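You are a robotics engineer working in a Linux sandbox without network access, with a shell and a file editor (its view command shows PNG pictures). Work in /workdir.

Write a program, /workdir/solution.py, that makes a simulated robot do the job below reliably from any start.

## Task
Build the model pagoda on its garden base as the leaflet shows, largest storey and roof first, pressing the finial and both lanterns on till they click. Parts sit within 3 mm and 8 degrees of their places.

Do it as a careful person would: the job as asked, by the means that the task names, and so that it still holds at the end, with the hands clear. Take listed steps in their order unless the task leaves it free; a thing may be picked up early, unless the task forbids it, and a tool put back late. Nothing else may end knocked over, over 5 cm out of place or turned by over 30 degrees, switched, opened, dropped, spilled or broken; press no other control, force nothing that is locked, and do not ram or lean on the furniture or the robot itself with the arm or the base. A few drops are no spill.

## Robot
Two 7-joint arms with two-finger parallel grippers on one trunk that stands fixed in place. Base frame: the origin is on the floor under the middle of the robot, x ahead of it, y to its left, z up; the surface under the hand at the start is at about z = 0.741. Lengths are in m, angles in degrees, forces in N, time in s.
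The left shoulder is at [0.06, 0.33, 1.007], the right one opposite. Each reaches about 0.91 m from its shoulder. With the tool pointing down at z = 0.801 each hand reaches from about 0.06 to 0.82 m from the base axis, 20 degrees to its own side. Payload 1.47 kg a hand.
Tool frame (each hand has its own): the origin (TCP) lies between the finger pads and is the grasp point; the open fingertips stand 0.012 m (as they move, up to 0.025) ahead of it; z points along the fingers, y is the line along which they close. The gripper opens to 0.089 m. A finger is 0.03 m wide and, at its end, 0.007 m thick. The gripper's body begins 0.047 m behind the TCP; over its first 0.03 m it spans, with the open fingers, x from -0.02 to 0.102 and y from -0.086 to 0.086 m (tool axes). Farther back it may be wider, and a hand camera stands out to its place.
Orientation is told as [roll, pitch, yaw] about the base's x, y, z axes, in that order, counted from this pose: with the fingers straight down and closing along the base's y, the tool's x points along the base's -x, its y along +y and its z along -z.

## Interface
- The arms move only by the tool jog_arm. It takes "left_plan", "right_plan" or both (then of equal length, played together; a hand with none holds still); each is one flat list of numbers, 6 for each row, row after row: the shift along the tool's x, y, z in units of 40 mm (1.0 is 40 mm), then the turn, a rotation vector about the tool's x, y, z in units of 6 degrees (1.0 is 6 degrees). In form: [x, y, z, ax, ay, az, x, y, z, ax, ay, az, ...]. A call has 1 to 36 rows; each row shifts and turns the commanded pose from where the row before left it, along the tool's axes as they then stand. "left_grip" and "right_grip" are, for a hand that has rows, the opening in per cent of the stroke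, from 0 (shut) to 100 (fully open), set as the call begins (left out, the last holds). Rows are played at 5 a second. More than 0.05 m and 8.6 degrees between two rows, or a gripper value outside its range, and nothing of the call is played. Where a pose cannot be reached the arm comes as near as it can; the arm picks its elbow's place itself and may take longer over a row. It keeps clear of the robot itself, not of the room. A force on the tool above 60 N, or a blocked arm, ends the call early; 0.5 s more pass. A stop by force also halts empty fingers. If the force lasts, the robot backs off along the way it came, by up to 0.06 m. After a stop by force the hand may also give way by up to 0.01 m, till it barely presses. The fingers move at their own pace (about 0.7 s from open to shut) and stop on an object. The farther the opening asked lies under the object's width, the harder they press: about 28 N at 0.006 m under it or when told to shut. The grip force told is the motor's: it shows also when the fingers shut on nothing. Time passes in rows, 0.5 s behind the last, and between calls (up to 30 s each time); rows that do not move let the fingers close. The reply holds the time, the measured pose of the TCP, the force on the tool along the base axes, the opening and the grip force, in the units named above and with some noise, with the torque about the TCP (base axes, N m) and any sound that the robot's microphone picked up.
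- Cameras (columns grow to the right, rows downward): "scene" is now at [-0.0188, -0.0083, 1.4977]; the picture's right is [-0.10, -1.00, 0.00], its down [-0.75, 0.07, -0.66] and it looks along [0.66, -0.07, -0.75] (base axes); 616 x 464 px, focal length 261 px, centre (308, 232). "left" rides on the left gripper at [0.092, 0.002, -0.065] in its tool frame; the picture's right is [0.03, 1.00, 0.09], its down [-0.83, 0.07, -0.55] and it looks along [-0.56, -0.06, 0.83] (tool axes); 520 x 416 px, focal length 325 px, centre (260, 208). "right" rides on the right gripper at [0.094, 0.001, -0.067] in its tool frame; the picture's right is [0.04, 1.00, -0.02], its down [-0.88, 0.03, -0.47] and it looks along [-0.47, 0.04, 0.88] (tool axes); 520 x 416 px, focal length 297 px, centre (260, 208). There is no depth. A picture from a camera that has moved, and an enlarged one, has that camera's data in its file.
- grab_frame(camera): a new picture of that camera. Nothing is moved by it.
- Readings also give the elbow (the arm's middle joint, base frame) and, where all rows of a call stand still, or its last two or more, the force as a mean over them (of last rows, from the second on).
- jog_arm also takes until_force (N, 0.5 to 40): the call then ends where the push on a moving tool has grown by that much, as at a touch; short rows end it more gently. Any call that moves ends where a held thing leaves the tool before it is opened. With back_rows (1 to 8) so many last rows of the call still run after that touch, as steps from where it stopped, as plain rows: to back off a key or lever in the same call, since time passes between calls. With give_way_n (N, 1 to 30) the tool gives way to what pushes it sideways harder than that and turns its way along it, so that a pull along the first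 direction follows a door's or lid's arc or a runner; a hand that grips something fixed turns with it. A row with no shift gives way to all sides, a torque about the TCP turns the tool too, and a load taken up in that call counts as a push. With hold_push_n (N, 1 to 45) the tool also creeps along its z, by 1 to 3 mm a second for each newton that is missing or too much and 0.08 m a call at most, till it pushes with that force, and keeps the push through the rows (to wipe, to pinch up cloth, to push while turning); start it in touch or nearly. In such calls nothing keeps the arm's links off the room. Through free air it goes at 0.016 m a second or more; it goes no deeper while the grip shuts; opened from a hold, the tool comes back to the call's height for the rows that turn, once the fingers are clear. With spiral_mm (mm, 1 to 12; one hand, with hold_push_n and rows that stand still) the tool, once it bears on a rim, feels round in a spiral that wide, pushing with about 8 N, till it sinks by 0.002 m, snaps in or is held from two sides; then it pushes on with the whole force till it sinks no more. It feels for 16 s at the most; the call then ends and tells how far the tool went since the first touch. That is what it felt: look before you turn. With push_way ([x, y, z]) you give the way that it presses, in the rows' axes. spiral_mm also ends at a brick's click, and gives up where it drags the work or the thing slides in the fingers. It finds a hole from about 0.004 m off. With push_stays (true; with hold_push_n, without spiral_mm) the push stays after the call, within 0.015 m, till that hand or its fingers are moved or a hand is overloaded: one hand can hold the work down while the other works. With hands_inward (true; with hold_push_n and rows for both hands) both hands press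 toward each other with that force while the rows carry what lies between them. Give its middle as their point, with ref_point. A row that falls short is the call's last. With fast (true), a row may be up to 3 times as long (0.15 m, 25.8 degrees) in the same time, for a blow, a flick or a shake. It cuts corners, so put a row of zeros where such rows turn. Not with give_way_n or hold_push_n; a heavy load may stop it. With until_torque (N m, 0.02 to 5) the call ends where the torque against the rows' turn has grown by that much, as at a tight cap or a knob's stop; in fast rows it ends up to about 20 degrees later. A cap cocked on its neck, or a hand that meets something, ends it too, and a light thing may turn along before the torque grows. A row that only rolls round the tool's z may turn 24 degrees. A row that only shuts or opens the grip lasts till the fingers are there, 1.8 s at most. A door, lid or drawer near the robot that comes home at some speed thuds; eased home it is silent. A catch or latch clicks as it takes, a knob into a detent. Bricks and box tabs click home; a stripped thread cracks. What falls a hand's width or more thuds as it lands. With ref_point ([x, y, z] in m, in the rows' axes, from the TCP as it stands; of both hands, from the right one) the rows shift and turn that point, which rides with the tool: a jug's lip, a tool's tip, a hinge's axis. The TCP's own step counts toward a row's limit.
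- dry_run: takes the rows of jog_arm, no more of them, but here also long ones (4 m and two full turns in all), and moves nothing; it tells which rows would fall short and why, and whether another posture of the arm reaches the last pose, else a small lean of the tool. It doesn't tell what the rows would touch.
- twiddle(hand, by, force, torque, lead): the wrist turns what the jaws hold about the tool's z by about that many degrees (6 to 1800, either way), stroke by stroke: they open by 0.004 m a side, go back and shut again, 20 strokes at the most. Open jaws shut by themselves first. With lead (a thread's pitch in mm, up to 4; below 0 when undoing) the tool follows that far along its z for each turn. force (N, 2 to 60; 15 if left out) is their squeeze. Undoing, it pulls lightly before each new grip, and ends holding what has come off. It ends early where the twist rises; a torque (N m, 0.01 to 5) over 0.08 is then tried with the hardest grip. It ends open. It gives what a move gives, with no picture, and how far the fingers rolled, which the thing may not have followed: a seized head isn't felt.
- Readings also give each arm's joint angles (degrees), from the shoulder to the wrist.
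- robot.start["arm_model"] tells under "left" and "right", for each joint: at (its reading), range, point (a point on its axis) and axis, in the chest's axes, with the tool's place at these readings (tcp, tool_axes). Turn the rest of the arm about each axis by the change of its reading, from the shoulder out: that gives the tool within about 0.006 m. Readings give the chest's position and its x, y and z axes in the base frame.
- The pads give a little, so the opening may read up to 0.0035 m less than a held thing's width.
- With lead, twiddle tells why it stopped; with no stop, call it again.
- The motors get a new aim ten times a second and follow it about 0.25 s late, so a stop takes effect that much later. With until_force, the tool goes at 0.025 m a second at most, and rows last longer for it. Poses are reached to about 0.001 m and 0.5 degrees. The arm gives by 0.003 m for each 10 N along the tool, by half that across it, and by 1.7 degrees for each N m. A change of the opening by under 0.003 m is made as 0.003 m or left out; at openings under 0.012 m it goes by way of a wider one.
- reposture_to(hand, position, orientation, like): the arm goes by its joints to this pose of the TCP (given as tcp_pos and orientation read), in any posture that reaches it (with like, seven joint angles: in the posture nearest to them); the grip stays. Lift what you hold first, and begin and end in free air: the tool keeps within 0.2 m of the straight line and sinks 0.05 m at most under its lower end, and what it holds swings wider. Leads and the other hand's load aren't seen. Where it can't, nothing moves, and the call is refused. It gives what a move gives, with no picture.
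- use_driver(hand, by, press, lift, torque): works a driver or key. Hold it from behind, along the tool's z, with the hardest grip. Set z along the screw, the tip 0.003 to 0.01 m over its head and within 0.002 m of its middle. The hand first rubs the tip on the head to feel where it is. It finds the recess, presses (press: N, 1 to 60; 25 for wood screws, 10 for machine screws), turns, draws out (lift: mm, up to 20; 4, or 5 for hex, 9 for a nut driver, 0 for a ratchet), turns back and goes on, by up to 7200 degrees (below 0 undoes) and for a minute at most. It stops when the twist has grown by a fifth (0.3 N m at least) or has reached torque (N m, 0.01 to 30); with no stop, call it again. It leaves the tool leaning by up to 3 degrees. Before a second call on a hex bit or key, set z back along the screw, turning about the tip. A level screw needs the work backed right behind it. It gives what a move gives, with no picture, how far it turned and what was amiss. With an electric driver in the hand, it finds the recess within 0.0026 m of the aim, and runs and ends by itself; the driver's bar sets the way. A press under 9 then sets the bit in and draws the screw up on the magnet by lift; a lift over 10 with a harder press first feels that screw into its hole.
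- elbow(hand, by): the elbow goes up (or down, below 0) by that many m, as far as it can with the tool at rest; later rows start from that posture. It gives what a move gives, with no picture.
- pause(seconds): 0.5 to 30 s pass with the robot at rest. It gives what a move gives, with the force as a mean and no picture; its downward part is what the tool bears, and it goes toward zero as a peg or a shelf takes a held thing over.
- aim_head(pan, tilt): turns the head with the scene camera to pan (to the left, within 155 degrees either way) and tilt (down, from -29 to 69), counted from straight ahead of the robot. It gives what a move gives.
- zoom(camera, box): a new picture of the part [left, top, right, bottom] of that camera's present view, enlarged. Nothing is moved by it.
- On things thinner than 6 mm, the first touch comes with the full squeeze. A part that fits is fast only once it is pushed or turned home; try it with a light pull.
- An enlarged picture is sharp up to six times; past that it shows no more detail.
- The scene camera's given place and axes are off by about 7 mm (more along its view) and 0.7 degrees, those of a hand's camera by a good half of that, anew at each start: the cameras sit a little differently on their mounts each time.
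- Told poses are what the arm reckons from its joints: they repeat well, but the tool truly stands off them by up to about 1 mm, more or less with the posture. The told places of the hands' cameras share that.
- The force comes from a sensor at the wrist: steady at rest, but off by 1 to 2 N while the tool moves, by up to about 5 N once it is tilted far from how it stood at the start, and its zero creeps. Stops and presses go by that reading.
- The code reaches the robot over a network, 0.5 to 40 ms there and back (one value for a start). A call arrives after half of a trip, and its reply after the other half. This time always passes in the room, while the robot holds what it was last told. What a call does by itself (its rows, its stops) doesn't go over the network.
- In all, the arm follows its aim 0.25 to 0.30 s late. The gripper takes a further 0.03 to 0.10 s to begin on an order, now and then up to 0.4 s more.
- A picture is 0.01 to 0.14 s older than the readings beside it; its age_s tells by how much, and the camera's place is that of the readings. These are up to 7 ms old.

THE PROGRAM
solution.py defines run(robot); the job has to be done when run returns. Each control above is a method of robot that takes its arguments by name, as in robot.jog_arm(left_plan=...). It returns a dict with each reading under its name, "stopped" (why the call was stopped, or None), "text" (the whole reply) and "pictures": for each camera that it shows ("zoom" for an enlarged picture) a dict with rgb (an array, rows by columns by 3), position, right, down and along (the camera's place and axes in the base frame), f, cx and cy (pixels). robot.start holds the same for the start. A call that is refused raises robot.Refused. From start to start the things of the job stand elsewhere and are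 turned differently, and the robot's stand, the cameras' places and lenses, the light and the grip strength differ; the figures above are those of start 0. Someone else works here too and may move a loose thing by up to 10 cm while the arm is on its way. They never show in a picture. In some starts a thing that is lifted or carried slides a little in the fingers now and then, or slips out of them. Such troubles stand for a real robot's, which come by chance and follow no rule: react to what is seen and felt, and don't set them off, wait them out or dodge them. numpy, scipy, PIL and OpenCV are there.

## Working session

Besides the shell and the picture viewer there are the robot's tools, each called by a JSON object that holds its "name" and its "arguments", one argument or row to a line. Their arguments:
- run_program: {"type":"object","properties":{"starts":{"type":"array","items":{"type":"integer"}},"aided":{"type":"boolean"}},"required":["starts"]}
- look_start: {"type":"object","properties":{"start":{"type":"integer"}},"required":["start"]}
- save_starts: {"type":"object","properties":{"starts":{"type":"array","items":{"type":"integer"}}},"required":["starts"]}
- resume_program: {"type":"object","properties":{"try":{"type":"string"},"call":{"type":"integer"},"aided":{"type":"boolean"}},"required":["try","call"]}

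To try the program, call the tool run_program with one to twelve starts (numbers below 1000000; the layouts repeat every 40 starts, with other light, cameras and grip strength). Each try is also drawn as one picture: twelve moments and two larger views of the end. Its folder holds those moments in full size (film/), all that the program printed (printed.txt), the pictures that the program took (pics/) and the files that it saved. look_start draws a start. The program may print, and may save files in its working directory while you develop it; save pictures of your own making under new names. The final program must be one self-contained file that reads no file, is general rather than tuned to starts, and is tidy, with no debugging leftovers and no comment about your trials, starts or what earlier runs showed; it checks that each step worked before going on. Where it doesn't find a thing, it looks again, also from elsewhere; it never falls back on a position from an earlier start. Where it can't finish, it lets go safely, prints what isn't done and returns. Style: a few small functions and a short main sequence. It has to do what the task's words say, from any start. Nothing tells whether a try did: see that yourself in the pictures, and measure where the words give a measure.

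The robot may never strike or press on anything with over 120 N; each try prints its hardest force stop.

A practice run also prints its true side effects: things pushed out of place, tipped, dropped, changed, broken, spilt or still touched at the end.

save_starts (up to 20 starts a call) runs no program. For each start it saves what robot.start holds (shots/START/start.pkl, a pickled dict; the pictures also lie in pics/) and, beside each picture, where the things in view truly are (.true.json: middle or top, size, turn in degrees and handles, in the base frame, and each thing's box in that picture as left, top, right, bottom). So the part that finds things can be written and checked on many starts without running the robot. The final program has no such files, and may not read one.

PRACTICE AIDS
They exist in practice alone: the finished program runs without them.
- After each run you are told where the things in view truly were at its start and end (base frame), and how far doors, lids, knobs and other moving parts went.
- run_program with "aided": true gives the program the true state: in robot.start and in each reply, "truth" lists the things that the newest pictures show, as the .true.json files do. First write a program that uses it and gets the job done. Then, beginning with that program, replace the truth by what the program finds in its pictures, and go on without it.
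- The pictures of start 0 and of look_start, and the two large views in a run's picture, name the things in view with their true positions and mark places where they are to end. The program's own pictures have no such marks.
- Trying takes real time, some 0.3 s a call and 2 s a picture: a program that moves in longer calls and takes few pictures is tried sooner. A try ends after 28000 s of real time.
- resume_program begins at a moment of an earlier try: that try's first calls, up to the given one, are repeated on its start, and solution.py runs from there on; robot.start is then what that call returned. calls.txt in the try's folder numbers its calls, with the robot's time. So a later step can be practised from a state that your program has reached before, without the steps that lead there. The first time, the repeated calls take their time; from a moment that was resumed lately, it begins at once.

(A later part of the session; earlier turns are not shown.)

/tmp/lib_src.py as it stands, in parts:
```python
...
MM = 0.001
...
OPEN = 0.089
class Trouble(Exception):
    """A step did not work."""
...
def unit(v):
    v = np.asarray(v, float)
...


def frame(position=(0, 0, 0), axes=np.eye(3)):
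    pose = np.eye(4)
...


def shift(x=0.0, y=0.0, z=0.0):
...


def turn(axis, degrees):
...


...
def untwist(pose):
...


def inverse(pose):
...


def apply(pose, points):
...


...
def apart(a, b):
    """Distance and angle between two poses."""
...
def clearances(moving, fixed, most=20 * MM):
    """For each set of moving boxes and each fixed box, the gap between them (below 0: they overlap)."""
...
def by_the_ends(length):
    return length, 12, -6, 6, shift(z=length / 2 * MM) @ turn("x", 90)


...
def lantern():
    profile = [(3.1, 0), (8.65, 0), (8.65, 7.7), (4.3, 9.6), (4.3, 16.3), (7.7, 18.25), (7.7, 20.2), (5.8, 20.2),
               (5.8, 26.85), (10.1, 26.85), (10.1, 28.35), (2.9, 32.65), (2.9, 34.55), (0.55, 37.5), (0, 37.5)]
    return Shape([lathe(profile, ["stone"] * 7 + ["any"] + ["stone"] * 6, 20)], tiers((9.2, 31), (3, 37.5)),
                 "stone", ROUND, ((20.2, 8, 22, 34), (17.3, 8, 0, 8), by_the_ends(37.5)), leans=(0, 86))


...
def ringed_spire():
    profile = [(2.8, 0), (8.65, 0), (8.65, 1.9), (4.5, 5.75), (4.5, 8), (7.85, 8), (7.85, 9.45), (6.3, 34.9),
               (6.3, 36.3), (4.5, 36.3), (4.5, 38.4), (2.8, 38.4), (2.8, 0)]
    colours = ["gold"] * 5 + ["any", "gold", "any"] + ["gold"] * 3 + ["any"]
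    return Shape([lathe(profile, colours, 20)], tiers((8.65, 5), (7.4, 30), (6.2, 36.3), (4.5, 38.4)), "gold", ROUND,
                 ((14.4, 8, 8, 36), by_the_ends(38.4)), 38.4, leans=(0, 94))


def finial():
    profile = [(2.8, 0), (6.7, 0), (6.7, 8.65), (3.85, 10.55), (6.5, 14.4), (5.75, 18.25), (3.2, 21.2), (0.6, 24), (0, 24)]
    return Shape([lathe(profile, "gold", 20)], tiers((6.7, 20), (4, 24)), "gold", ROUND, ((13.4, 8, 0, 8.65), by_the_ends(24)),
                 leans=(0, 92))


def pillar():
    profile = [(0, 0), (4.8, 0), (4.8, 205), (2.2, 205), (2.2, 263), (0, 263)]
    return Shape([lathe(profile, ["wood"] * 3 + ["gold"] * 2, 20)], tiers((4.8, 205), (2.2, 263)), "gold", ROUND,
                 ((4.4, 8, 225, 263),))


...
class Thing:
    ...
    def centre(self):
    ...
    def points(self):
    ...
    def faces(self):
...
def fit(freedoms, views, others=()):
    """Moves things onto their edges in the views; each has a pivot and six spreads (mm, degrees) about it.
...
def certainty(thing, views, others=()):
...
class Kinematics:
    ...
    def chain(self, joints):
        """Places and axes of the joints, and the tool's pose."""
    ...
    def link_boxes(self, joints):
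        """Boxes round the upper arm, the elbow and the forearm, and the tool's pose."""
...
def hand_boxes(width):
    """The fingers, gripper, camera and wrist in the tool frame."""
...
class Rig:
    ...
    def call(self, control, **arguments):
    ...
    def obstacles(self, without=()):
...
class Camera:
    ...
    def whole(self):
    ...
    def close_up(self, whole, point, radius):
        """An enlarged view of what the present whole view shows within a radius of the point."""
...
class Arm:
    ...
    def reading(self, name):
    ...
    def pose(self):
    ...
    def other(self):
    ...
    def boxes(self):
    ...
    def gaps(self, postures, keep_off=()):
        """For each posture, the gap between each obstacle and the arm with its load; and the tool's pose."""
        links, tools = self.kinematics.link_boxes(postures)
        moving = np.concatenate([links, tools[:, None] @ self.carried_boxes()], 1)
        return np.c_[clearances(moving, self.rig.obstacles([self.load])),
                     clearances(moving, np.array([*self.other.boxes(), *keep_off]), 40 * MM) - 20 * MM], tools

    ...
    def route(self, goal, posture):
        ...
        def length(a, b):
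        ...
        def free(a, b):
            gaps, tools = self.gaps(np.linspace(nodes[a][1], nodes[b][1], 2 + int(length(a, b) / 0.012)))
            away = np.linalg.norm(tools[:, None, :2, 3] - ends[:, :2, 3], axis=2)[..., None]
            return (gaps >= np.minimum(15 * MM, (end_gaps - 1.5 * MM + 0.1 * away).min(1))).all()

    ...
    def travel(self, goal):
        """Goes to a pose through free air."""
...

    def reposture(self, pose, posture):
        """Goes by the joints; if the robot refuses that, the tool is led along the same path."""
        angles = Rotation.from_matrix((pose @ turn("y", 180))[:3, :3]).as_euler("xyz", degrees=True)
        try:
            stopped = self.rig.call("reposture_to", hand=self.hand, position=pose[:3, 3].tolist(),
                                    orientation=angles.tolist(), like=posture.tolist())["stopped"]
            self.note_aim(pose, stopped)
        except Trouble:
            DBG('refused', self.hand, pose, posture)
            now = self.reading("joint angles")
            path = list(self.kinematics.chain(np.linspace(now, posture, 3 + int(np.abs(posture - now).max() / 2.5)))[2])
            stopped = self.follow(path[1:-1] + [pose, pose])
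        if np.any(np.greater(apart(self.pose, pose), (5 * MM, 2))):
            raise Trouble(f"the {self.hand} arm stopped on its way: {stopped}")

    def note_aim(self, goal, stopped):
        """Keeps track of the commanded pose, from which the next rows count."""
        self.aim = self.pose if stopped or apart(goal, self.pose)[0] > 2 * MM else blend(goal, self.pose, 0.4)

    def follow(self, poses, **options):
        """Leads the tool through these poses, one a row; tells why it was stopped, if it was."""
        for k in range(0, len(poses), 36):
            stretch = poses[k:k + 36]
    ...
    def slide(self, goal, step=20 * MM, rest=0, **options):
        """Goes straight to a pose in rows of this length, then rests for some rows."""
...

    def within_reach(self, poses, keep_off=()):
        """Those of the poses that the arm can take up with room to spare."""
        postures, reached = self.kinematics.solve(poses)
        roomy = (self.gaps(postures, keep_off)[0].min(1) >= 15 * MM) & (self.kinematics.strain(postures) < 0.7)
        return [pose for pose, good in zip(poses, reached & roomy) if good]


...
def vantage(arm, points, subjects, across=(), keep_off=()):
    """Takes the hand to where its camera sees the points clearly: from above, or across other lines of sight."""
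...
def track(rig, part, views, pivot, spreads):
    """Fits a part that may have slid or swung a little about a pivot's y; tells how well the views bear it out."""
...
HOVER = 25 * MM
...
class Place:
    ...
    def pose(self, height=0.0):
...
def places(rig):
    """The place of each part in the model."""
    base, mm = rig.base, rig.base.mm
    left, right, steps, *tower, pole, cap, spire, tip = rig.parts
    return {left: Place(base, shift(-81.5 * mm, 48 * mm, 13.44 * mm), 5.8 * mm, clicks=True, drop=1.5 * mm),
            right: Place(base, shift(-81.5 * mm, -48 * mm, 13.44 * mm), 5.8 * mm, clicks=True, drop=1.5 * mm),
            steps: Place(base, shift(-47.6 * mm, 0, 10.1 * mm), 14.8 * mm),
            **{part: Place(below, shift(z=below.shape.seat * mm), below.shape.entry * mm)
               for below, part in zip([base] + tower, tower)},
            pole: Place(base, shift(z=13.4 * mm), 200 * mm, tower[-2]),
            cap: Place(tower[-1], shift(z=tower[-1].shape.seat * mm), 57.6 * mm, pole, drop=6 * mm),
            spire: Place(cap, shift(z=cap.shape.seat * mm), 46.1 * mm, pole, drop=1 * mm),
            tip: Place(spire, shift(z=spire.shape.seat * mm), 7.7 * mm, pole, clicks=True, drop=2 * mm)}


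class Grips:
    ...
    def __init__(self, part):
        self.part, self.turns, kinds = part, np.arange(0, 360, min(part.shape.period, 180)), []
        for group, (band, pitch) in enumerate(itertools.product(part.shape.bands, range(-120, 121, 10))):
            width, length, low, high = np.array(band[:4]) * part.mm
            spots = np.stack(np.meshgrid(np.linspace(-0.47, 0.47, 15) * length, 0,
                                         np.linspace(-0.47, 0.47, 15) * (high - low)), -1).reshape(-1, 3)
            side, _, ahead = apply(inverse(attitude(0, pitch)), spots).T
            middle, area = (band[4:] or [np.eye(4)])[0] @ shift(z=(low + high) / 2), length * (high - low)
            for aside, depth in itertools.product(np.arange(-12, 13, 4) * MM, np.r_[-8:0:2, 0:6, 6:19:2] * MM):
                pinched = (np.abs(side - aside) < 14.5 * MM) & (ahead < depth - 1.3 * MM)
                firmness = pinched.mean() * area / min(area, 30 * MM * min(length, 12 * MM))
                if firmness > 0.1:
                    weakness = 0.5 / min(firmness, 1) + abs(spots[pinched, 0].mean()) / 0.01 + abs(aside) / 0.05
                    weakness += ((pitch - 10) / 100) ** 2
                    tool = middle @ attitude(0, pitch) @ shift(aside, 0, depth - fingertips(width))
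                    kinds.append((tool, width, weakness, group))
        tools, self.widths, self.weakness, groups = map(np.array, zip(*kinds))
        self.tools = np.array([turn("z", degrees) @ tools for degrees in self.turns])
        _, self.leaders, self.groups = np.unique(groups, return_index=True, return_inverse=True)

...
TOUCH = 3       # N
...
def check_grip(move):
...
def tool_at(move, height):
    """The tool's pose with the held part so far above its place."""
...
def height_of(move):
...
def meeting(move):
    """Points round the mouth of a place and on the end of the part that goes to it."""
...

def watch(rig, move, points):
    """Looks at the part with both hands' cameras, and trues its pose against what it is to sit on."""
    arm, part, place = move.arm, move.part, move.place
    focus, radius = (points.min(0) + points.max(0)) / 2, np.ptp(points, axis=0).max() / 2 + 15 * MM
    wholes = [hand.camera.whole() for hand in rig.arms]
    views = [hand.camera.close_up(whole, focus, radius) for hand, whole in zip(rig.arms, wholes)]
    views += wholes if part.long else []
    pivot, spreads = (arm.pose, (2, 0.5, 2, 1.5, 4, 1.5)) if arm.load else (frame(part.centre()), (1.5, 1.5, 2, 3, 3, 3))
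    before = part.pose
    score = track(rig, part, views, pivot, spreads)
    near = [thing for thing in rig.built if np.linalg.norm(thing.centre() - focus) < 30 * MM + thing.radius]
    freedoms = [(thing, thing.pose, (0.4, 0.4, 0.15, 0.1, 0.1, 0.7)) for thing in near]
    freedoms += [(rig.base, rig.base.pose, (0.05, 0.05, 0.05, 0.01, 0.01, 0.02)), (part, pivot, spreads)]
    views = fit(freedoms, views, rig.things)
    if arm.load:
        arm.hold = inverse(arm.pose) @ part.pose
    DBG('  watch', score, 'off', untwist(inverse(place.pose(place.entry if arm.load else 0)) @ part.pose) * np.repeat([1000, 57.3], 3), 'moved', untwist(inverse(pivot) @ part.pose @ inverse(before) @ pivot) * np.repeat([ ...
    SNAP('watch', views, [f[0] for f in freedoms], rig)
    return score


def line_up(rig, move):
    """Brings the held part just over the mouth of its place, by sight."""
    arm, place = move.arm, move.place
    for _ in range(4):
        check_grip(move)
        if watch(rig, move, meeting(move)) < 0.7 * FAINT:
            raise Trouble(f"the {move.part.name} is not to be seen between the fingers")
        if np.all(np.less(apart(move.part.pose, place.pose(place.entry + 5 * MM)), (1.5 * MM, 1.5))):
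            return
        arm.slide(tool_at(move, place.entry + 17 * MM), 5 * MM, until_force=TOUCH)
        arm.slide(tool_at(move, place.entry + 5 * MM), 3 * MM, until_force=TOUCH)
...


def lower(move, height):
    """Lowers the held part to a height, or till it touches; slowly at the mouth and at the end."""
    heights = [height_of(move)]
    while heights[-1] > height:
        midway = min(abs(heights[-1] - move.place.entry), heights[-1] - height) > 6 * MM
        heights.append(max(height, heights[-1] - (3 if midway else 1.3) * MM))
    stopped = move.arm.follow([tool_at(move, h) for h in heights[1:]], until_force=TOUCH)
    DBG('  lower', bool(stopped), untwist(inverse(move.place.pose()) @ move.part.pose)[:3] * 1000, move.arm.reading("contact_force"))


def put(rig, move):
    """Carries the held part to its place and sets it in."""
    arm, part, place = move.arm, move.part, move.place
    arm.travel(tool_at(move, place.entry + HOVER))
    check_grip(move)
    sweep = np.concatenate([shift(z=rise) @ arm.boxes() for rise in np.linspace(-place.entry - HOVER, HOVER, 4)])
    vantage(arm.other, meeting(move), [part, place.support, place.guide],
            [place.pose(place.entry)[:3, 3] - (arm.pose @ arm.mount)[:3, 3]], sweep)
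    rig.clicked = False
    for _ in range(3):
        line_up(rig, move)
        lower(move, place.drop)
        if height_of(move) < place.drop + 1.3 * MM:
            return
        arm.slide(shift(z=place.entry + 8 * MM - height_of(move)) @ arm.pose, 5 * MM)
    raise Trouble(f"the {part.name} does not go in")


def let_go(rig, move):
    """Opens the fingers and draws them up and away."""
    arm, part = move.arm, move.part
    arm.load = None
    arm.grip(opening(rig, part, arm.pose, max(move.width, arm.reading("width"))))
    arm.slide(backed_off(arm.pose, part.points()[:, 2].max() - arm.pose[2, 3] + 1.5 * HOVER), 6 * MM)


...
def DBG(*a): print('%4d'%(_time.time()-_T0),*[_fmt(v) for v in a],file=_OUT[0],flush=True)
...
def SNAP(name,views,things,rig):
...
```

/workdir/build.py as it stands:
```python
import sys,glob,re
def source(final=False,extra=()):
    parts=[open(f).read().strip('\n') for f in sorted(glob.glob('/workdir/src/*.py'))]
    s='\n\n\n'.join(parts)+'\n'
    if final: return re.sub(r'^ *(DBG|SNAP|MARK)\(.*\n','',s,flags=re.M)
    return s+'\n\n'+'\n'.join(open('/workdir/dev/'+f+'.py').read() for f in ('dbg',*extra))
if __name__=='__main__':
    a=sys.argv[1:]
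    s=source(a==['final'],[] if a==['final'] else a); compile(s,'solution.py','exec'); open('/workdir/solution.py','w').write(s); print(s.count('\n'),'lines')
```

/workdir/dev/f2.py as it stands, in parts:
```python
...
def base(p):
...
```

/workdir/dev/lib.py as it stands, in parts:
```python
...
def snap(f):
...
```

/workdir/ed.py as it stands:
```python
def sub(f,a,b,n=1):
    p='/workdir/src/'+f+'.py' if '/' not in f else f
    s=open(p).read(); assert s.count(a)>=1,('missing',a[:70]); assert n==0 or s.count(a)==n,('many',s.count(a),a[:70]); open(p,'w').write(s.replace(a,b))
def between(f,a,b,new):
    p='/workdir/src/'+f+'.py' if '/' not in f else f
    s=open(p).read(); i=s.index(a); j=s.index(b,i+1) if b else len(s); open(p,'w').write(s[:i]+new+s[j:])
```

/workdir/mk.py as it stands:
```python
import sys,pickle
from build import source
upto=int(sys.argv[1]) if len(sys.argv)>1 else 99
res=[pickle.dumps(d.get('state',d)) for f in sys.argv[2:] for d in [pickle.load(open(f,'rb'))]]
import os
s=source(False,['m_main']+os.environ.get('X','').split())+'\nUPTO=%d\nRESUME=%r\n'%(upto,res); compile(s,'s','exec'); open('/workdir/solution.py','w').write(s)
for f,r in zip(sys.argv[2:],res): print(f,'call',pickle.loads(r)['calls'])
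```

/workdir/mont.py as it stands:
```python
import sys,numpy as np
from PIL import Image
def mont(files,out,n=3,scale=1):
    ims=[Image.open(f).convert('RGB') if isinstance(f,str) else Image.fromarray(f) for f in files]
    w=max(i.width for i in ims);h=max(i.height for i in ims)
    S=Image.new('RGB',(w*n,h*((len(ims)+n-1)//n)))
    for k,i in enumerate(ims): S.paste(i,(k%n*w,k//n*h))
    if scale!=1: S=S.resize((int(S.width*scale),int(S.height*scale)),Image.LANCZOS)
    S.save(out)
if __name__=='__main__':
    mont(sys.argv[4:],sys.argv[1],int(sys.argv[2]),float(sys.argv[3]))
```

```bash
cd /workdir/dev && cat > x1.py <<'E'
from lib import *
rig,V=snap('021_start9/s017')
arm=rig.arms[0]
q0=np.array([-12.3, -32.2, -0.5, 123.4, -0.2, 88.8, -12.9])
names=[t.name for t in rig.things for b in t.boxes if t.pose is not None]
for q1 in ([60.7, 49.6, 0.7, 122.5, 8.0, -72.2, -61.7], [81.2, 52.9, -23.6, 123.1, 9.3, -70.2, -42.4],[60.6, 56.9, 0.7, 118.1, 7.8, -75.1, -61.3]):
    Q=np.linspace(q0,q1,21)
    links,tools=arm.kinematics.link_boxes(Q)
    mv=np.concatenate([links,tools[:,None]@hand_boxes(OPEN)],1)
    P=arm.kinematics.chain(Q)[0]
    for k in range(12,21):
        g=np.array([clearances(mv[k:k+1,j:j+1],rig.obstacles(),.1)[0] for j in range(mv.shape[1])])
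        j,o=np.unravel_index(g.argmin(),g.shape)
        print(k,j,names[o],round(g.min()*1000,1),'tcp',tools[k,:3,3],'wrist',P[k,5],'elbow',P[k,3])
    print()
E
python3 x1.py
```

```text
12 0 desk 100.0 tcp [ 0.618 -0.004  0.952] wrist [0.414 0.112 1.061] elbow [0.175 0.259 1.272]
13 6 left lantern 95.2 tcp [ 0.605 -0.042  0.939] wrist [0.401 0.087 1.031] elbow [0.186 0.241 1.262]
14 6 right lantern 78.5 tcp [ 0.587 -0.077  0.927] wrist [0.386 0.065 1.002] elbow [0.194 0.222 1.25 ]
15 4 right lantern 58.1 tcp [ 0.565 -0.11   0.914] wrist [0.367 0.046 0.972] elbow [0.199 0.203 1.238]
16 4 right lantern 46.4 tcp [ 0.538 -0.139  0.902] wrist [0.345 0.029 0.942] elbow [0.201 0.182 1.224]
17 4 storey 1 45.4 tcp [ 0.507 -0.163  0.891] wrist [0.322 0.015 0.913] elbow [0.201 0.162 1.208]
18 4 storey 1 35.0 tcp [ 0.473 -0.184  0.88 ] wrist [0.297 0.005 0.884] elbow [0.199 0.143 1.192]
19 4 storey 1 37.2 tcp [ 0.436 -0.199  0.87 ] wrist [ 0.27  -0.002  0.856] elbow [0.193 0.123 1.175]
20 2 desk 53.8 tcp [ 0.397 -0.209  0.86 ] wrist [ 0.242 -0.004  0.829] elbow [0.185 0.106 1.157]

12 0 desk 100.0 tcp [0.625 0.021 0.929] wrist [0.418 0.118 1.049] elbow [0.172 0.241 1.268]
13 6 left lantern 87.7 tcp [ 0.614 -0.017  0.916] wrist [0.405 0.095 1.019] elbow [0.178 0.218 1.257]
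14 4 left lantern 69.2 tcp [ 0.598 -0.053  0.905] wrist [0.389 0.073 0.99 ] elbow [0.18  0.196 1.244]
15 6 right lantern 46.5 tcp [ 0.576 -0.087  0.895] wrist [0.371 0.055 0.962] elbow [0.178 0.173 1.231]
16 4 right lantern 29.2 tcp [ 0.55  -0.118  0.886] wrist [0.351 0.039 0.934] elbow [0.173 0.15  1.216]
17 4 right lantern 35.6 tcp [ 0.518 -0.147  0.878] wrist [0.33  0.027 0.907] elbow [0.165 0.128 1.199]
18 4 storey 1 30.8 tcp [ 0.482 -0.172  0.871] wrist [0.308 0.018 0.88 ] elbow [0.153 0.108 1.182]
19 4 storey 1 28.7 tcp [ 0.442 -0.193  0.865] wrist [0.286 0.013 0.855] elbow [0.138 0.09  1.164]
20 2 desk 38.7 tcp [ 0.397 -0.209  0.86 ] wrist [0.264 0.01  0.831] elbow [0.121 0.074 1.146]

12 0 desk 100.0 tcp [ 0.629 -0.01   0.933] wrist [0.425 0.105 1.041] elbow [0.192 0.249 1.261]
13 10 left lantern 83.2 tcp [ 0.616 -0.048  0.917] wrist [0.412 0.08  1.009] elbow [0.203 0.23  1.248]
14 6 right lantern 64.1 tcp [ 0.597 -0.084  0.902] wrist [0.395 0.058 0.977] elbow [0.21  0.209 1.234]
15 6 right lantern 35.6 tcp [ 0.573 -0.116  0.887] wrist [0.375 0.039 0.944] elbow [0.215 0.188 1.218]
16 4 right lantern 25.5 tcp [ 0.545 -0.145  0.872] wrist [0.352 0.023 0.912] elbow [0.216 0.168 1.202]
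17 4 storey 1 17.2 tcp [ 0.513 -0.169  0.858] wrist [0.327 0.01  0.88 ] elbow [0.215 0.147 1.183]
18 4 storey 1 5.5 tcp [ 0.477 -0.187  0.845] wrist [0.3   0.001 0.849] elbow [0.211 0.127 1.164]
19 4 storey 1 22.7 tcp [ 0.438 -0.201  0.832] wrist [ 0.272 -0.004  0.818] elbow [0.204 0.108 1.144]
20 2 desk 16.7 tcp [ 0.397 -0.209  0.821] wrist [ 0.243 -0.004  0.789] elbow [0.194 0.091 1.123]
```

View /workdir/runs/021_start9/film/08_307s.png

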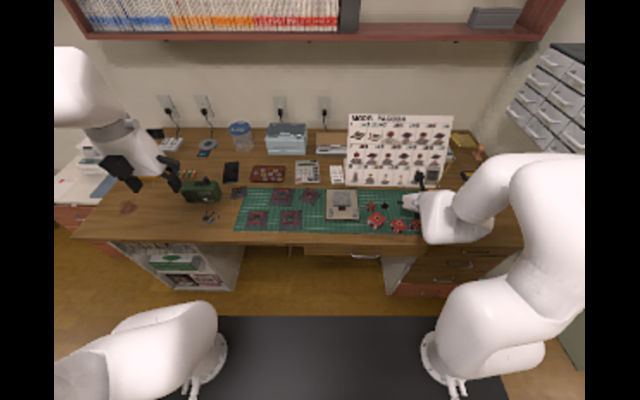

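```bash
cd /workdir && python3 - <<'E'
from ed import *
# wider margins on long legs, split legs that bulge
sub('e_robot',"""        return np.c_[clearances(moving, self.rig.obstacles([self.load])),
                     clearances(moving, np.array([*self.other.boxes(), *keep_off]), 40 * MM) - 20 * MM], tools""",
"""        return np.c_[clearances(moving, self.rig.obstacles([self.load]), 35 * MM),
                     clearances(moving, np.array([*self.other.boxes(), *keep_off]), 55 * MM) - 20 * MM], tools""")
sub('e_robot',"""            return (gaps >= np.minimum(15 * MM, (end_gaps - 1.5 * MM + 0.1 * away).min(1))).all()""",
"""            margin = min(12 * MM + 0.04 * length(a, b), 34 * MM)
            return (gaps >= np.minimum(margin, (end_gaps - 1.5 * MM + 0.15 * away).min(1))).all()""")
between('e_robot',"    def reposture(self","    def note_aim",'''    def reposture(self, pose, posture):
        """Goes by the joints, in stages if the tool would swing wide; if that is refused, by rows along the same path."""
        now = self.reading("joint angles")
        postures = np.linspace(now, posture, 3 + int(np.abs(posture - now).max() / 2.5))
        path = self.kinematics.chain(postures)[2]
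        way = path[:, :3, 3] - path[0, :3, 3]
        if np.linalg.norm(np.cross(way, unit(way[-1])), axis=1).max() > 0.16 or way[:, 2].min() < min(0, way[-1, 2]) - 0.03:
            self.reposture(path[len(path) // 2], postures[len(path) // 2])
            return self.reposture(pose, posture)
        angles = Rotation.from_matrix((pose @ turn("y", 180))[:3, :3]).as_euler("xyz", degrees=True)
        try:
            stopped = self.rig.call("reposture_to", hand=self.hand, position=pose[:3, 3].tolist(),
                                    orientation=angles.tolist(), like=posture.tolist())["stopped"]
            self.note_aim(pose, stopped)
            DBG('OTHER POSTURE', now, posture, self.reading("joint angles")) if np.abs(posture - self.reading("joint angles")).max() > 12 else 0
        except Trouble:
            DBG('refused', self.hand, pose, posture, __import__('sys').exc_info()[1])
            stopped = self.follow([*path[1:-1], pose, pose])
        if np.any(np.greater(apart(self.pose, pose), (5 * MM, 2))):
            raise Trouble(f"the {self.hand} arm stopped on its way: {stopped}")

''')
sub('e_robot',"    def within_reach(",'''    def faces(self, point):
        """Whether the point lies near and in front of the hand's camera."""
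        seen = apply(inverse(self.pose @ self.mount), point)
        return 0 < seen[2] < 0.45 and np.abs(seen[:2]).max() < 0.75 * seen[2]

    def within_reach(''')
# grips: true contact geometry
sub('b_shapes',"return length, 12, -6, 6, shift","return length, 0, 0, 0, shift")
sub('b_shapes',"((20.2, 8, 22, 34), (17.3, 8, 0, 8),","((20.2, 0, 26, 29), (17.3, 0, 0, 7.7),")
sub('b_shapes',"((14.4, 8, 8, 36),","((14.4, 0, 8, 36),")
sub('b_shapes',"((13.4, 8, 0, 8.65),","((13.4, 0, 0, 8.65),")
sub('b_shapes',"((4.4, 8, 225, 263),)","((4.4, 0, 225, 263),)")
between('i_plan',"            middle, area =","                    tool = middle",'''            middle = (band[4:] or [np.eye(4)])[0] @ shift(z=(low + high) / 2)
            pads = max(1, max(length, 12 * MM) * (high - low) / (30 * 12 * MM ** 2))
            for aside, depth in itertools.product(np.arange(-12, 13, 4) * MM, np.r_[-8:0:2, 0:6, 6:19:2] * MM):
                cover = np.clip(np.minimum(depth - ahead, 15 * MM - np.abs(side - aside)) / (3 * MM) - 0.25, 0, 1)
                if cover.max() > 0.5 and cover.mean() * pads > 0.1:
                    weakness = 0.4 / min(cover.mean() * pads, 1) + abs(cover @ spots[:, 0]) / cover.sum() / 0.01
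                    weakness += abs(aside) / 0.05 + ((pitch - 10) / 100) ** 2 + (high == low)
''')
sub('i_plan',"shift(-47.6 * mm, 0, 10.1 * mm), 14.8 * mm)","shift(-47.6 * mm, 0, 11.52 * mm), 13.4 * mm)")
# watch: only cameras that face it; the model moves as one
between('j_act',"def watch(","def line_up",'''def watch(rig, move, points):
    """Looks at the part with the hands' cameras, and trues its pose against what it is to sit on."""
    arm, part, place = move.arm, move.part, move.place
    focus, radius = (points.min(0) + points.max(0)) / 2, np.ptp(points, axis=0).max() / 2 + 15 * MM
    cameras = [hand.camera for hand in rig.arms if hand is arm or hand.faces(focus)]
    wholes = [camera.whole() for camera in cameras]
    views = [camera.close_up(whole, focus, radius) for camera, whole in zip(cameras, wholes)]
    views += wholes if part.long else []
    pivot, spreads = (arm.pose, (2, 0.5, 2, 1.5, 4, 1.5)) if arm.load else (frame(part.centre()), (1.5, 1.5, 2, 3, 3, 3))
    before = part.pose
    score = track(rig, part, views, pivot, spreads)
    near = [thing for thing in rig.built if np.linalg.norm(thing.centre() - focus) < 30 * MM + thing.radius]
    freedoms = [(thing, thing.pose, (0.4, 0.4, 0.15, 0.1, 0.1, 0.7)) for thing in near]
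    freedoms += [(rig.base, rig.base.pose, (0.2, 0.2, 0.05, 0.01, 0.01, 0.1)), (part, pivot, spreads)]
    views = fit(freedoms, views, rig.things)
    if arm.load:
        arm.hold = inverse(arm.pose) @ part.pose
    DBG('  watch', score, 'off', untwist(inverse(place.pose(place.entry if arm.load else 0)) @ part.pose) * np.repeat([1000, 57.3], 3), 'moved', untwist(inverse(pivot) @ part.pose @ inverse(before) @ pivot) * np.repeat([1000, 57.3], 3), 'support', certainty(place.support, views, rig.things) if place.support is not rig.mat else 0)
    SNAP('watch', views, [f[0] for f in freedoms], rig)
    return score


''')
between('j_act',"def lower(","def let_go",'''def lower(move, height):
    """Lowers the held part to a height, or till it touches; step by step through the mouth, and slowly at the end."""
    now, entry, rows = height_of(move), move.place.entry, []
    while now > height:
        now = max(height, now - (3 if min(abs(now - entry), now - height) > 6 * MM else 1.3) * MM)
        rows.append(tool_at(move, now))
        if now == height or abs(now - entry - MM) < 3 * MM:
            stopped, rows = move.arm.follow(rows, until_force=TOUCH), []
            DBG('  lower', bool(stopped), untwist(inverse(move.place.pose(now)) @ move.part.pose)[:2] * 1000, height_of(move) * 1000, move.arm.reading("contact_force"))
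            if stopped:
                return


def put(rig, move):
    """Carries the held part to its place and sets it in."""
    arm, part, place = move.arm, move.part, move.place
    arm.travel(tool_at(move, place.entry + HOVER))
    check_grip(move)
    if place.support is not rig.mat:
        sweep = np.concatenate([shift(z=rise) @ arm.boxes() for rise in np.linspace(-place.entry - HOVER, HOVER, 4)])
        vantage(arm.other, meeting(move), [part, place.support, place.guide],
                [place.pose(place.entry)[:3, 3] - (arm.pose @ arm.mount)[:3, 3]], sweep)
    rig.clicked = False
    for _ in range(3):
        line_up(rig, move)
        lower(move, place.drop)
        if height_of(move) < place.drop + 1.3 * MM:
            return
        arm.slide(shift(z=place.entry + 8 * MM - height_of(move)) @ arm.pose, 5 * MM)
    raise Trouble(f"the {part.name} does not go in")


''')
E
cd dev && cat > x2.py <<'E'
from lib import *
for f in sorted(glob.glob('/workdir/runs/019_start9/s*watch*.pkl'))+sorted(glob.glob('/workdir/runs/019_start38/s*watch*.pkl')):
    rig,V=snap(f[14:-4]); print(f[14:],round(certainty(rig.base,V,rig.things),2),end='; ')
E
python3 x2.py | sed 's/019_start//g; s/.pkl//g; s/_watch_/ /g'; cat t10.py
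```

```text
9/s004 leftlantern 0.43; 9/s005 leftlantern 0.34; 9/s006 leftlantern 0.35; 9/s007 leftlantern 0.36; 9/s008 leftlantern 0.36; 9/s012 rightlantern 0.56; 9/s013 rightlantern 0.45; 9/s014 rightlantern 0.39; 9/s018 stair 0.06; 9/s019 stair 0.06; 9/s020 stair 0.06; 9/s023 stair 0.2; 9/s024 stair 0.21; 9/s025 stair 0.21; 9/s026 stair 0.2; 9/s027 stair 0.2; 9/s028 stair 0.2; 38/s004 leftlantern 0.44; 38/s005 leftlantern 0.35; 38/s006 leftlantern 0.37; 38/s010 rightlantern 0.53; 38/s011 rightlantern 0.48; 38/s012 rightlantern 0.5; 38/s016 stair 0.48; 38/s017 stair 0.34; 38/s018 stair 0.38; 38/s019 stair 0.35; 38/s020 stair 0.4; 38/s021 stair 0.36; 38/s022 stair 0.36; from t7 import *
for s in map(int,sys.argv[1:]):
    rig,V,S=scene(s); Q=pickle.load(open(f'../data/p{s}.pkl','rb')); print('layout',s)
    for p in rig.parts:
        p.pose=Q[p.name]; a=p.pose[:3,2]
        if p.shape.period==ROUND: p.pose=frame(p.pose[:3,3])@turn('z',bearing(a))@turn('y',angle(a,UP))
    lib._OUT[0]=open('/dev/null','w')
    for part,place in places(rig).items():
      for k in range(3):
        t=time.time()
        try: m=plan(rig,part,place)
        except Trouble as e: print(e); part.pose=place.pose(); break
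        a,b=m.part.pose@m.tool,m.place.pose()@m.tool
        f=lambda T:'h%4.0f t%3.0f'%(bearing(np.cross(UP,T[:3,1])),np.degrees(np.arctan2(T[2,0],-T[2,2])))
        print('%-13s %-5s c%.1f w%2.0f tipz %4.1f | %s -> %s %s %.0fs'%(m.part.name,m.arm.hand,m.cost,m.width*1e3,apply(m.tool,UP*fingertips(m.width))[2]*1e3,f(a),f(b),'(mat)'*(m.place.support is rig.mat),time.time()-t))
        m.part.pose=m.place.pose()
        if m.place.support is not rig.mat: break
      rig.built.append(part)
```

```bash
cd /workdir/dev && (python3 t10.py 3 38 > /tmp/a.txt 2>&1 & python3 t10.py 10 31 > /tmp/b.txt 2>&1; wait); paste /tmp/a.txt /tmp/b.txt | column -t -s$'\t' | cut -c1-170
```

```text
bash: column: command not found
```

```bash
paste /tmp/a.txt /tmp/b.txt | tr -s ' ' | cut -c1-170
```

```text
layout 3	layout 10
left lantern left c1.4 w21 tipz 18.2 | h -84 t 56 -> h 6 t-30 6s	left lantern right c0.5 w20 tipz 21.5 | h 38 t 10 -> h 2 t 10 5s
right lantern left c1.3 w21 tipz 17.7 | h -18 t 46 -> h 6 t-40 6s	right lantern right c3.9 w17 tipz 12.2 | h -3 t 14 -> h 2 t 14 (mat) 21s
stair left c3.8 w30 tipz 4.7 | h -80 t -0 -> h 6 t 0 (mat) 4s	right lantern right c1.3 w20 tipz 22.7 | h 2 t-16 -> h 2 t 70 5s
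stair right c2.4 w30 tipz 4.7 | h 6 t 0 -> h 6 t 0 2s	stair right c3.4 w29 tipz 4.5 | h -82 t 0 -> h 2 t 0 1s
storey 1 left c0.5 w52 tipz 12.9 | h -3 t -0 -> h 6 t 0 1s	storey 1 right c0.5 w50 tipz 15.3 | h 20 t -0 -> h 2 t 0 1s
roof 1 left c1.1 w54 tipz 13.5 | h 14 t 0 -> h 6 t 0 1s	roof 1 left c3.0 w52 tipz 15.9 | h 7 t 10 -> h 2 t 10 1s
storey 2 left c0.7 w47 tipz 15.4 | h -30 t -0 -> h 6 t 0 2s	storey 2 right c0.8 w45 tipz 14.9 | h 22 t -0 -> h 2 t 0 1s
roof 2 left c1.0 w49 tipz 13.5 | h 16 t 0 -> h 6 t 0 1s	roof 2 left c2.8 w47 tipz 15.9 | h 1 t 10 -> h 2 t 10 1s
storey 3 right c1.1 w42 tipz 16.1 | h -14 t 10 -> h 6 t 10 1s	storey 3 right c1.0 w40 tipz 14.9 | h -40 t 0 -> h 2 t 0 1s
roof 3 left c1.2 w44 tipz 14.5 | h 5 t 0 -> h 6 t 0 1s	roof 3 left c2.6 w42 tipz 15.9 | h -6 t 10 -> h 2 t 10 1s
storey 4 left c0.7 w37 tipz 15.4 | h -66 t 0 -> h 6 t 0 1s	storey 4 right c1.1 w35 tipz 15.6 | h 18 t 10 -> h 2 t 10 1s
roof 4 left c1.1 w39 tipz 14.5 | h -37 t 0 -> h 6 t 0 1s	roof 4 right c2.6 w38 tipz 16.3 | h 66 t 10 -> h 2 t 10 1s
storey 5 left c0.8 w32 tipz 15.4 | h -99 t -0 -> h 6 t 0 2s	storey 5 right c1.1 w31 tipz 15.6 | h -10 t 10 -> h 2 t 10 1s
roof 5 left c0.9 w31 tipz 14.5 | h -44 t -0 -> h 6 t 0 1s	roof 5 left c3.8 w30 tipz 18.6 | h -8 t 20 -> h 2 t 20 1s
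pillar right c0.5 w 5 tipz 243.8 | h 1 t 40 -> h 36 t 40 1s	pillar right c0.5 w 4 tipz 234.4 | h -9 t 40 -> h 32 t 40 1s
spire block left c1.7 w24 tipz 5.0 | h -23 t 0 -> h 6 t 0 1s	spire block right c4.2 w23 tipz 8.5 | h 13 t 20 -> h 2 t 20 1s
ringed spire left c0.7 w15 tipz 9.0 | h -3 t 10 -> h 6 t 10 5s	ringed spire left c0.9 w14 tipz 16.8 | h -43 t 30 -> h 2 t 30 4s
finial right c3.6 w14 tipz 16.5 | h 154 t -2 -> h 6 t 90 4s	finial right c2.5 w13 tipz 7.5 | h -43 t 20 -> h 2 t 20 3s
layout 38	layout 31
left lantern right c0.5 w20 tipz 21.1 | h -29 t -0 -> h 4 t 0 6s	left lantern right c0.5 w21 tipz 22.3 | h -32 t 10 -> h 7 t 10 5s
right lantern right c1.5 w20 tipz 19.2 | h -79 t 66 -> h 4 t-20 5s	right lantern right c1.0 w21 tipz 17.0 | h 3 t 55 -> h 97 t-30 4s
stair right c2.8 w28 tipz 4.4 | h 141 t 0 -> h 4 t 0 1s	stair right c3.1 w29 tipz 4.6 | h-159 t 0 -> h 7 t 0 1s
storey 1 right c0.4 w49 tipz 15.1 | h 30 t 0 -> h 4 t 0 1s	storey 1 right c0.5 w51 tipz 15.7 | h 3 t -0 -> h 7 t 0 1s
roof 1 left c1.4 w51 tipz 13.6 | h 4 t 0 -> h 4 t 0 1s	roof 1 left c1.2 w53 tipz 13.3 | h 8 t 0 -> h 7 t 0 1s
storey 2 right c0.7 w44 tipz 14.8 | h 0 t 0 -> h 4 t 0 1s	storey 2 right c0.7 w46 tipz 15.3 | h -47 t 0 -> h 7 t 0 1s
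roof 2 left c1.2 w47 tipz 13.6 | h 6 t 0 -> h 4 t 0 1s	roof 2 left c1.4 w48 tipz 14.3 | h -21 t 0 -> h 7 t 0 1s
storey 3 right c0.7 w40 tipz 14.8 | h 30 t 0 -> h 4 t 0 1s	storey 3 right c0.8 w41 tipz 15.3 | h 8 t 0 -> h 7 t 0 1s
roof 3 left c1.1 w42 tipz 13.6 | h 15 t 0 -> h 4 t 0 1s	roof 3 left c1.4 w44 tipz 14.3 | h -4 t 0 -> h 7 t 0 1s
storey 4 right c0.7 w35 tipz 14.8 | h 1 t 0 -> h 4 t 0 1s	storey 4 right c1.0 w36 tipz 15.3 | h 12 t -0 -> h 7 t 0 1s
roof 4 left c1.0 w37 tipz 13.6 | h 24 t 0 -> h 4 t 0 1s	roof 4 left c2.9 w39 tipz 16.3 | h -80 t-10 -> h-173 t-10 1s
storey 5 left c0.8 w30 tipz 14.8 | h -29 t 0 -> h 4 t 0 1s	storey 5 right c1.9 w31 tipz 15.9 | h -85 t-10 -> h-173 t-10 1s
roof 5 left c0.9 w30 tipz 13.6 | h -47 t 0 -> h 4 t 0 1s	roof 5 right c2.3 w31 tipz 16.7 | h 64 t 10 -> h 7 t 10 1s
pillar right c0.4 w 4 tipz 228.4 | h -6 t 30 -> h 34 t 30 1s	pillar right c0.5 w 5 tipz 240.7 | h 0 t 40 -> h 37 t 40 1s
spire block right c1.9 w23 tipz 5.7 | h 61 t 0 -> h 4 t 0 1s	spire block right c4.2 w24 tipz 8.6 | h -30 t 20 -> h 7 t 20 1s
ringed spire left c2.4 w14 tipz 21.7 | h-175 t 1 -> h 4 t 90 5s	ringed spire right c0.7 w15 tipz 13.1 | h -21 t 20 -> h 7 t 20 3s
finial right c5.1 w13 tipz -3.7 | h -40 t -2 -> h 4 t -2 (mat) 17s	finial right c5.6 w14 tipz -6.3 | h 9 t 53 -> h -83 t-40 16s
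finial right c3.1 w13 tipz 16.3 | h 4 t -2 -> h 4 t 90 4s	
```

```bash
cd /workdir && python3 mk.py
```

```text
(no output)
```

{"name": "run_program", "arguments": {
  "starts": [3,10,31,38],
  "aided": true
}}

```text
start 3: the program ran to its end; ended at 632 s after 589 calls; force stops 0; side effects: pg stairs is still touched; picture: runs/022_start3/film.png
truly, at the start (base frame, m): pagoda storey middle [0.508, -0.098, 0.776], turned -3.0 degrees; pagoda roof middle [0.49, 0.447, 0.767], turned 104.0 degrees; pagoda storey middle [0.515, 0.003, 0.773], turned -120.0 degrees; pagoda roof middle [0.618, 0.272, 0.767], turned 106.0 degrees; pagoda storey middle [0.547, -0.254, 0.773], turned -104.0 degrees; pagoda roof middle [0.481, 0.315, 0.767], turned -85.0 degrees; pagoda storey middle [0.536, -0.158, 0.773], turned -156.0 degrees; pagoda roof middle [0.608, 0.394, 0.767], turned -37.0 degrees; pagoda storey middle [0.581, 0.014, 0.773], turned 171.0 degrees; pagoda roof middle [0.579, 0.527, 0.767], turned -44.0 degrees; heart pillar middle [0.69, -0.288, 0.892], turned -36.0 degrees; spire block middle [0.597, -0.055, 0.762], turned -113.0 degrees; ringed spire middle [0.464, 0.063, 0.776], turned 13.0 degrees; stone stair middle [0.653, 0.04, 0.763], turned -170.0 degrees; spire finial middle [0.649, -0.264, 0.763], turned -128.0 degrees; stone lantern middle [0.692, -0.096, 0.766], turned 63.0 degrees
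truly, at the end (base frame, m): pagoda storey middle [0.508, -0.098, 0.776], turned -3.0 degrees; pagoda roof middle [0.49, 0.447, 0.767], turned 104.0 degrees; pagoda storey middle [0.515, 0.003, 0.773], turned -120.0 degrees; pagoda roof middle [0.618, 0.272, 0.767], turned 106.0 degrees; pagoda roof middle [0.481, 0.315, 0.767], turned -85.0 degrees; pagoda roof middle [0.608, 0.394, 0.767], turned -37.0 degrees; pagoda storey middle [0.581, 0.014, 0.773], turned 171.0 degrees; pagoda roof middle [0.579, 0.527, 0.767], turned -44.0 degrees; spire block middle [0.597, -0.055, 0.762], turned -113.0 degrees; ringed spire middle [0.464, 0.063, 0.776], turned 13.0 degrees; stone stair middle [0.567, 0.131, 0.794], turned -87.0 degrees; stone lantern middle [0.536, 0.075, 0.789], turned 30.0 degrees; stone lantern middle [0.526, 0.173, 0.789], turned -22.0 degrees; garden base middle [0.593, 0.131, 0.771], turned -84.0 degrees; green craft board middle [0.574, 0.128, 0.767], turned -84.0 degrees; calculator plus button middle [0.741, 0.272, 0.764], slid to -0.0 (shut 0.0, open 0.002)
truly, parts that move: calculator plus button slides from 0 (shut) to 2 (open) mm: -0 at the start, -0 to -0 on the way, -0 at the end

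start 10: the program ran to its end; ended at 769 s after 646 calls; force stops 0; side effects: pg storey3 is still touched; picture: runs/022_start10/film.png
truly, at the start (base frame, m): pagoda storey middle [0.576, -0.215, 0.776], turned 110.0 degrees; pagoda roof middle [0.695, 0.243, 0.767], turned -173.0 degrees; pagoda storey middle [0.607, -0.401, 0.773], turned 22.0 degrees; pagoda roof middle [0.697, 0.114, 0.767], turned -89.0 degrees; pagoda storey middle [0.597, -0.141, 0.773], turned -40.0 degrees; pagoda roof middle [0.575, 0.263, 0.767], turned -96.0 degrees; pagoda storey middle [0.583, -0.299, 0.773], turned 17.0 degrees; pagoda roof middle [0.579, 0.151, 0.767], turned 156.0 degrees; pagoda storey middle [0.649, -0.159, 0.773], turned -100.0 degrees; pagoda roof middle [0.735, 0.355, 0.767], turned -99.0 degrees; heart pillar middle [0.743, -0.41, 0.889], turned 60.0 degrees; spire block middle [0.684, -0.208, 0.763], turned -168.0 degrees; ringed spire middle [0.531, -0.19, 0.769], turned -77.0 degrees; stone stair middle [0.671, -0.402, 0.764], turned -172.0 degrees; stone lantern middle [0.738, -0.265, 0.776], turned -146.0 degrees; stone lantern middle [0.714, -0.374, 0.766], turned -103.0 degrees
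truly, at the end (base frame, m): pagoda storey middle [0.692, -0.025, 0.801], turned 92.0 degrees; pagoda roof middle [0.691, -0.025, 0.825], turned -178.0 degrees; pagoda storey middle [0.691, -0.025, 0.842], turned 2.0 degrees; pagoda roof middle [0.691, -0.025, 0.862], turned -87.0 degrees; pagoda storey middle [0.597, -0.141, 0.823], turned -40.0 degrees; pagoda storey middle [0.583, -0.299, 0.773], turned 17.0 degrees; pagoda roof middle [0.579, 0.151, 0.767], turned 156.0 degrees; pagoda storey middle [0.649, -0.159, 0.773], turned -100.0 degrees; spire block middle [0.684, -0.208, 0.763], turned -168.0 degrees; ringed spire middle [0.531, -0.19, 0.769], turned -77.0 degrees; stone stair middle [0.644, -0.026, 0.773], turned -88.0 degrees; stone lantern middle [0.612, -0.076, 0.789], turned 168.0 degrees; stone lantern middle [0.608, 0.02, 0.789], turned -154.0 degrees; green craft board middle [0.651, -0.026, 0.768], turned -88.0 degrees; garden base middle [0.67, -0.026, 0.771], turned -88.0 degrees; shop receipt middle [0.866, -0.003, 0.751], its own corners [[0.803, 0.02, 0.75], [0.809, -0.039, 0.75], [0.928, -0.026, 0.75], [0.922, 0.033, 0.75]], 100% lying open

start 31: the program ran to its end; ended at 484 s after 407 calls; force stops 0; side effects: none; picture: runs/022_start31/film.png
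truly, at the start (base frame, m): pagoda storey middle [0.571, -0.233, 0.762], turned 93.0 degrees; pagoda roof middle [0.648, 0.267, 0.752], turned 98.0 degrees; pagoda storey middle [0.59, -0.386, 0.758], turned -137.0 degrees; pagoda roof middle [0.506, 0.308, 0.752], turned -21.0 degrees; pagoda storey middle [0.561, -0.124, 0.758], turned -172.0 degrees; pagoda roof middle [0.682, 0.153, 0.752], turned 86.0 degrees; pagoda storey middle [0.592, -0.314, 0.758], turned 102.0 degrees; pagoda roof middle [0.658, 0.41, 0.752], turned 100.0 degrees; pagoda storey middle [0.69, -0.119, 0.758], turned -175.0 degrees; pagoda roof middle [0.514, 0.163, 0.752], turned 155.0 degrees; heart pillar middle [0.757, -0.393, 0.877], turned 159.0 degrees; spire block middle [0.65, -0.237, 0.748], turned -30.0 degrees; ringed spire middle [0.697, -0.423, 0.762], turned 47.0 degrees; stone stair middle [0.681, -0.374, 0.749], turned 110.0 degrees; stone lantern middle [0.736, -0.212, 0.761], turned -111.0 degrees; stone lantern middle [0.798, -0.308, 0.748], turned -53.0 degrees
truly, at the end (base frame, m): pagoda storey middle [0.571, -0.233, 0.762], turned 93.0 degrees; pagoda roof middle [0.648, 0.267, 0.752], turned 98.0 degrees; pagoda storey middle [0.561, -0.124, 0.758], turned -172.0 degrees; pagoda roof middle [0.682, 0.153, 0.752], turned 86.0 degrees; pagoda storey middle [0.69, -0.119, 0.758], turned -175.0 degrees; pagoda roof middle [0.514, 0.163, 0.752], turned 155.0 degrees; stone stair middle [0.624, -0.009, 0.762], turned -82.0 degrees; stone lantern middle [0.584, 0.036, 0.775], turned -147.0 degrees; stone lantern middle [0.596, -0.062, 0.775], turned -19.0 degrees; garden base middle [0.651, -0.006, 0.757], turned -83.0 degrees; green craft board middle [0.631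, -0.008, 0.753], turned -83.0 degrees; calculator plus button middle [0.773, 0.12, 0.75], slid to -0.0 (shut 0.0, open 0.002); calculator equals button middle [0.77, 0.147, 0.75], slid to -0.0 (shut 0.0, open 0.002); calculator minus button middle [0.798, 0.123, 0.75], slid to -0.0 (shut 0.0, open 0.002); shop receipt middle [0.843, 0.033, 0.735], its own corners [[0.779, 0.051, 0.734], [0.79, -0.008, 0.735], [0.908, 0.015, 0.734], [0.896, 0.074, 0.735]], 100% lying open; calculator zero button middle [0.767, 0.173, 0.75], slid to -0.0 (shut 0.0, open 0.002)
truly, parts that move: wind-up radio crank turns from 0 (shut) to 360 (open) degrees: -0 at the start, -0 to -0 on the way, -0 at the end; calculator plus button slides from 0 (shut) to 2 (open) mm: -0 at the start, -0 to -0 on the way, -0 at the end; calculator equals button slides from 0 (shut) to 2 (open) mm: -0 at the start, -0 to -0 on the way, -0 at the end; calculator minus button slides from 0 (shut) to 2 (open) mm: -0 at the start, -0 to -0 on the way, -0 at the end; calculator zero button slides from 0 (shut) to 2 (open) mm: -0 at the start, -0 to -0 on the way, -0 at the end

start 38: the program ran to its end; ended at 483 s after 436 calls; force stops 0; side effects: pg roof1 is still touched; picture: runs/022_start38/film.png
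truly, at the start (base frame, m): pagoda storey middle [0.499, -0.217, 0.766], turned 30.0 degrees; pagoda roof middle [0.489, 0.313, 0.757], turned 94.0 degrees; pagoda storey middle [0.498, -0.121, 0.762], turned 90.0 degrees; pagoda roof middle [0.487, 0.191, 0.757], turned -84.0 degrees; pagoda storey middle [0.569, -0.363, 0.762], turned -150.0 degrees; pagoda roof middle [0.606, 0.244, 0.757], turned -165.0 degrees; pagoda storey middle [0.487, -0.286, 0.762], turned 1.0 degrees; pagoda roof middle [0.611, 0.143, 0.757], turned 114.0 degrees; pagoda storey middle [0.566, -0.136, 0.762], turned -29.0 degrees; pagoda roof middle [0.63, 0.406, 0.757], turned -48.0 degrees; heart pillar middle [0.664, -0.375, 0.877], turned -34.0 degrees; spire block middle [0.59, -0.177, 0.752], turned -29.0 degrees; ringed spire middle [0.427, -0.099, 0.746], turned -83.0 degrees; stone stair middle [0.64, -0.104, 0.753], turned 51.0 degrees; spire finial middle [0.629, -0.398, 0.753], turned -118.0 degrees; stone lantern middle [0.637, -0.205, 0.765], turned -34.0 degrees
truly, at the end (base frame, m): pagoda storey middle [0.603, 0.004, 0.79], turned 4.0 degrees; pagoda roof middle [0.609, 0.005, 0.823], turned 94.0 degrees; pagoda storey middle [0.498, -0.121, 0.762], turned 90.0 degrees; pagoda roof middle [0.487, 0.191, 0.757], turned -84.0 degrees; pagoda storey middle [0.487, -0.286, 0.762], turned 1.0 degrees; pagoda roof middle [0.611, 0.143, 0.757], turned 114.0 degrees; pagoda storey middle [0.566, -0.136, 0.762], turned -29.0 degrees; spire block middle [0.59, -0.177, 0.752], turned -29.0 degrees; ringed spire middle [0.427, -0.099, 0.746], turned -83.0 degrees; stone stair middle [0.556, 0.001, 0.763], turned -86.0 degrees; stone lantern middle [0.52, 0.046, 0.778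], turned -23.0 degrees; stone lantern middle [0.526, -0.048, 0.778], turned 26.0 degrees; garden base middle [0.582, 0.003, 0.761], turned -86.0 degrees; green craft board middle [0.564, 0.002, 0.757], turned -86.0 degrees; calculator plus button middle [0.728, 0.094, 0.755], slid to -0.0 (shut 0.0, open 0.002); calculator equals button middle [0.724, 0.121, 0.755], slid to -0.0 (shut 0.0, open 0.002)
truly, parts that move: calculator plus button slides from 0 (shut) to 2 (open) mm: -0 at the start, -0 to -0 on the way, -0 at the end; calculator equals button slides from 0 (shut) to 2 (open) mm: -0 at the start, -0 to -0 on the way, -0 at the end
```

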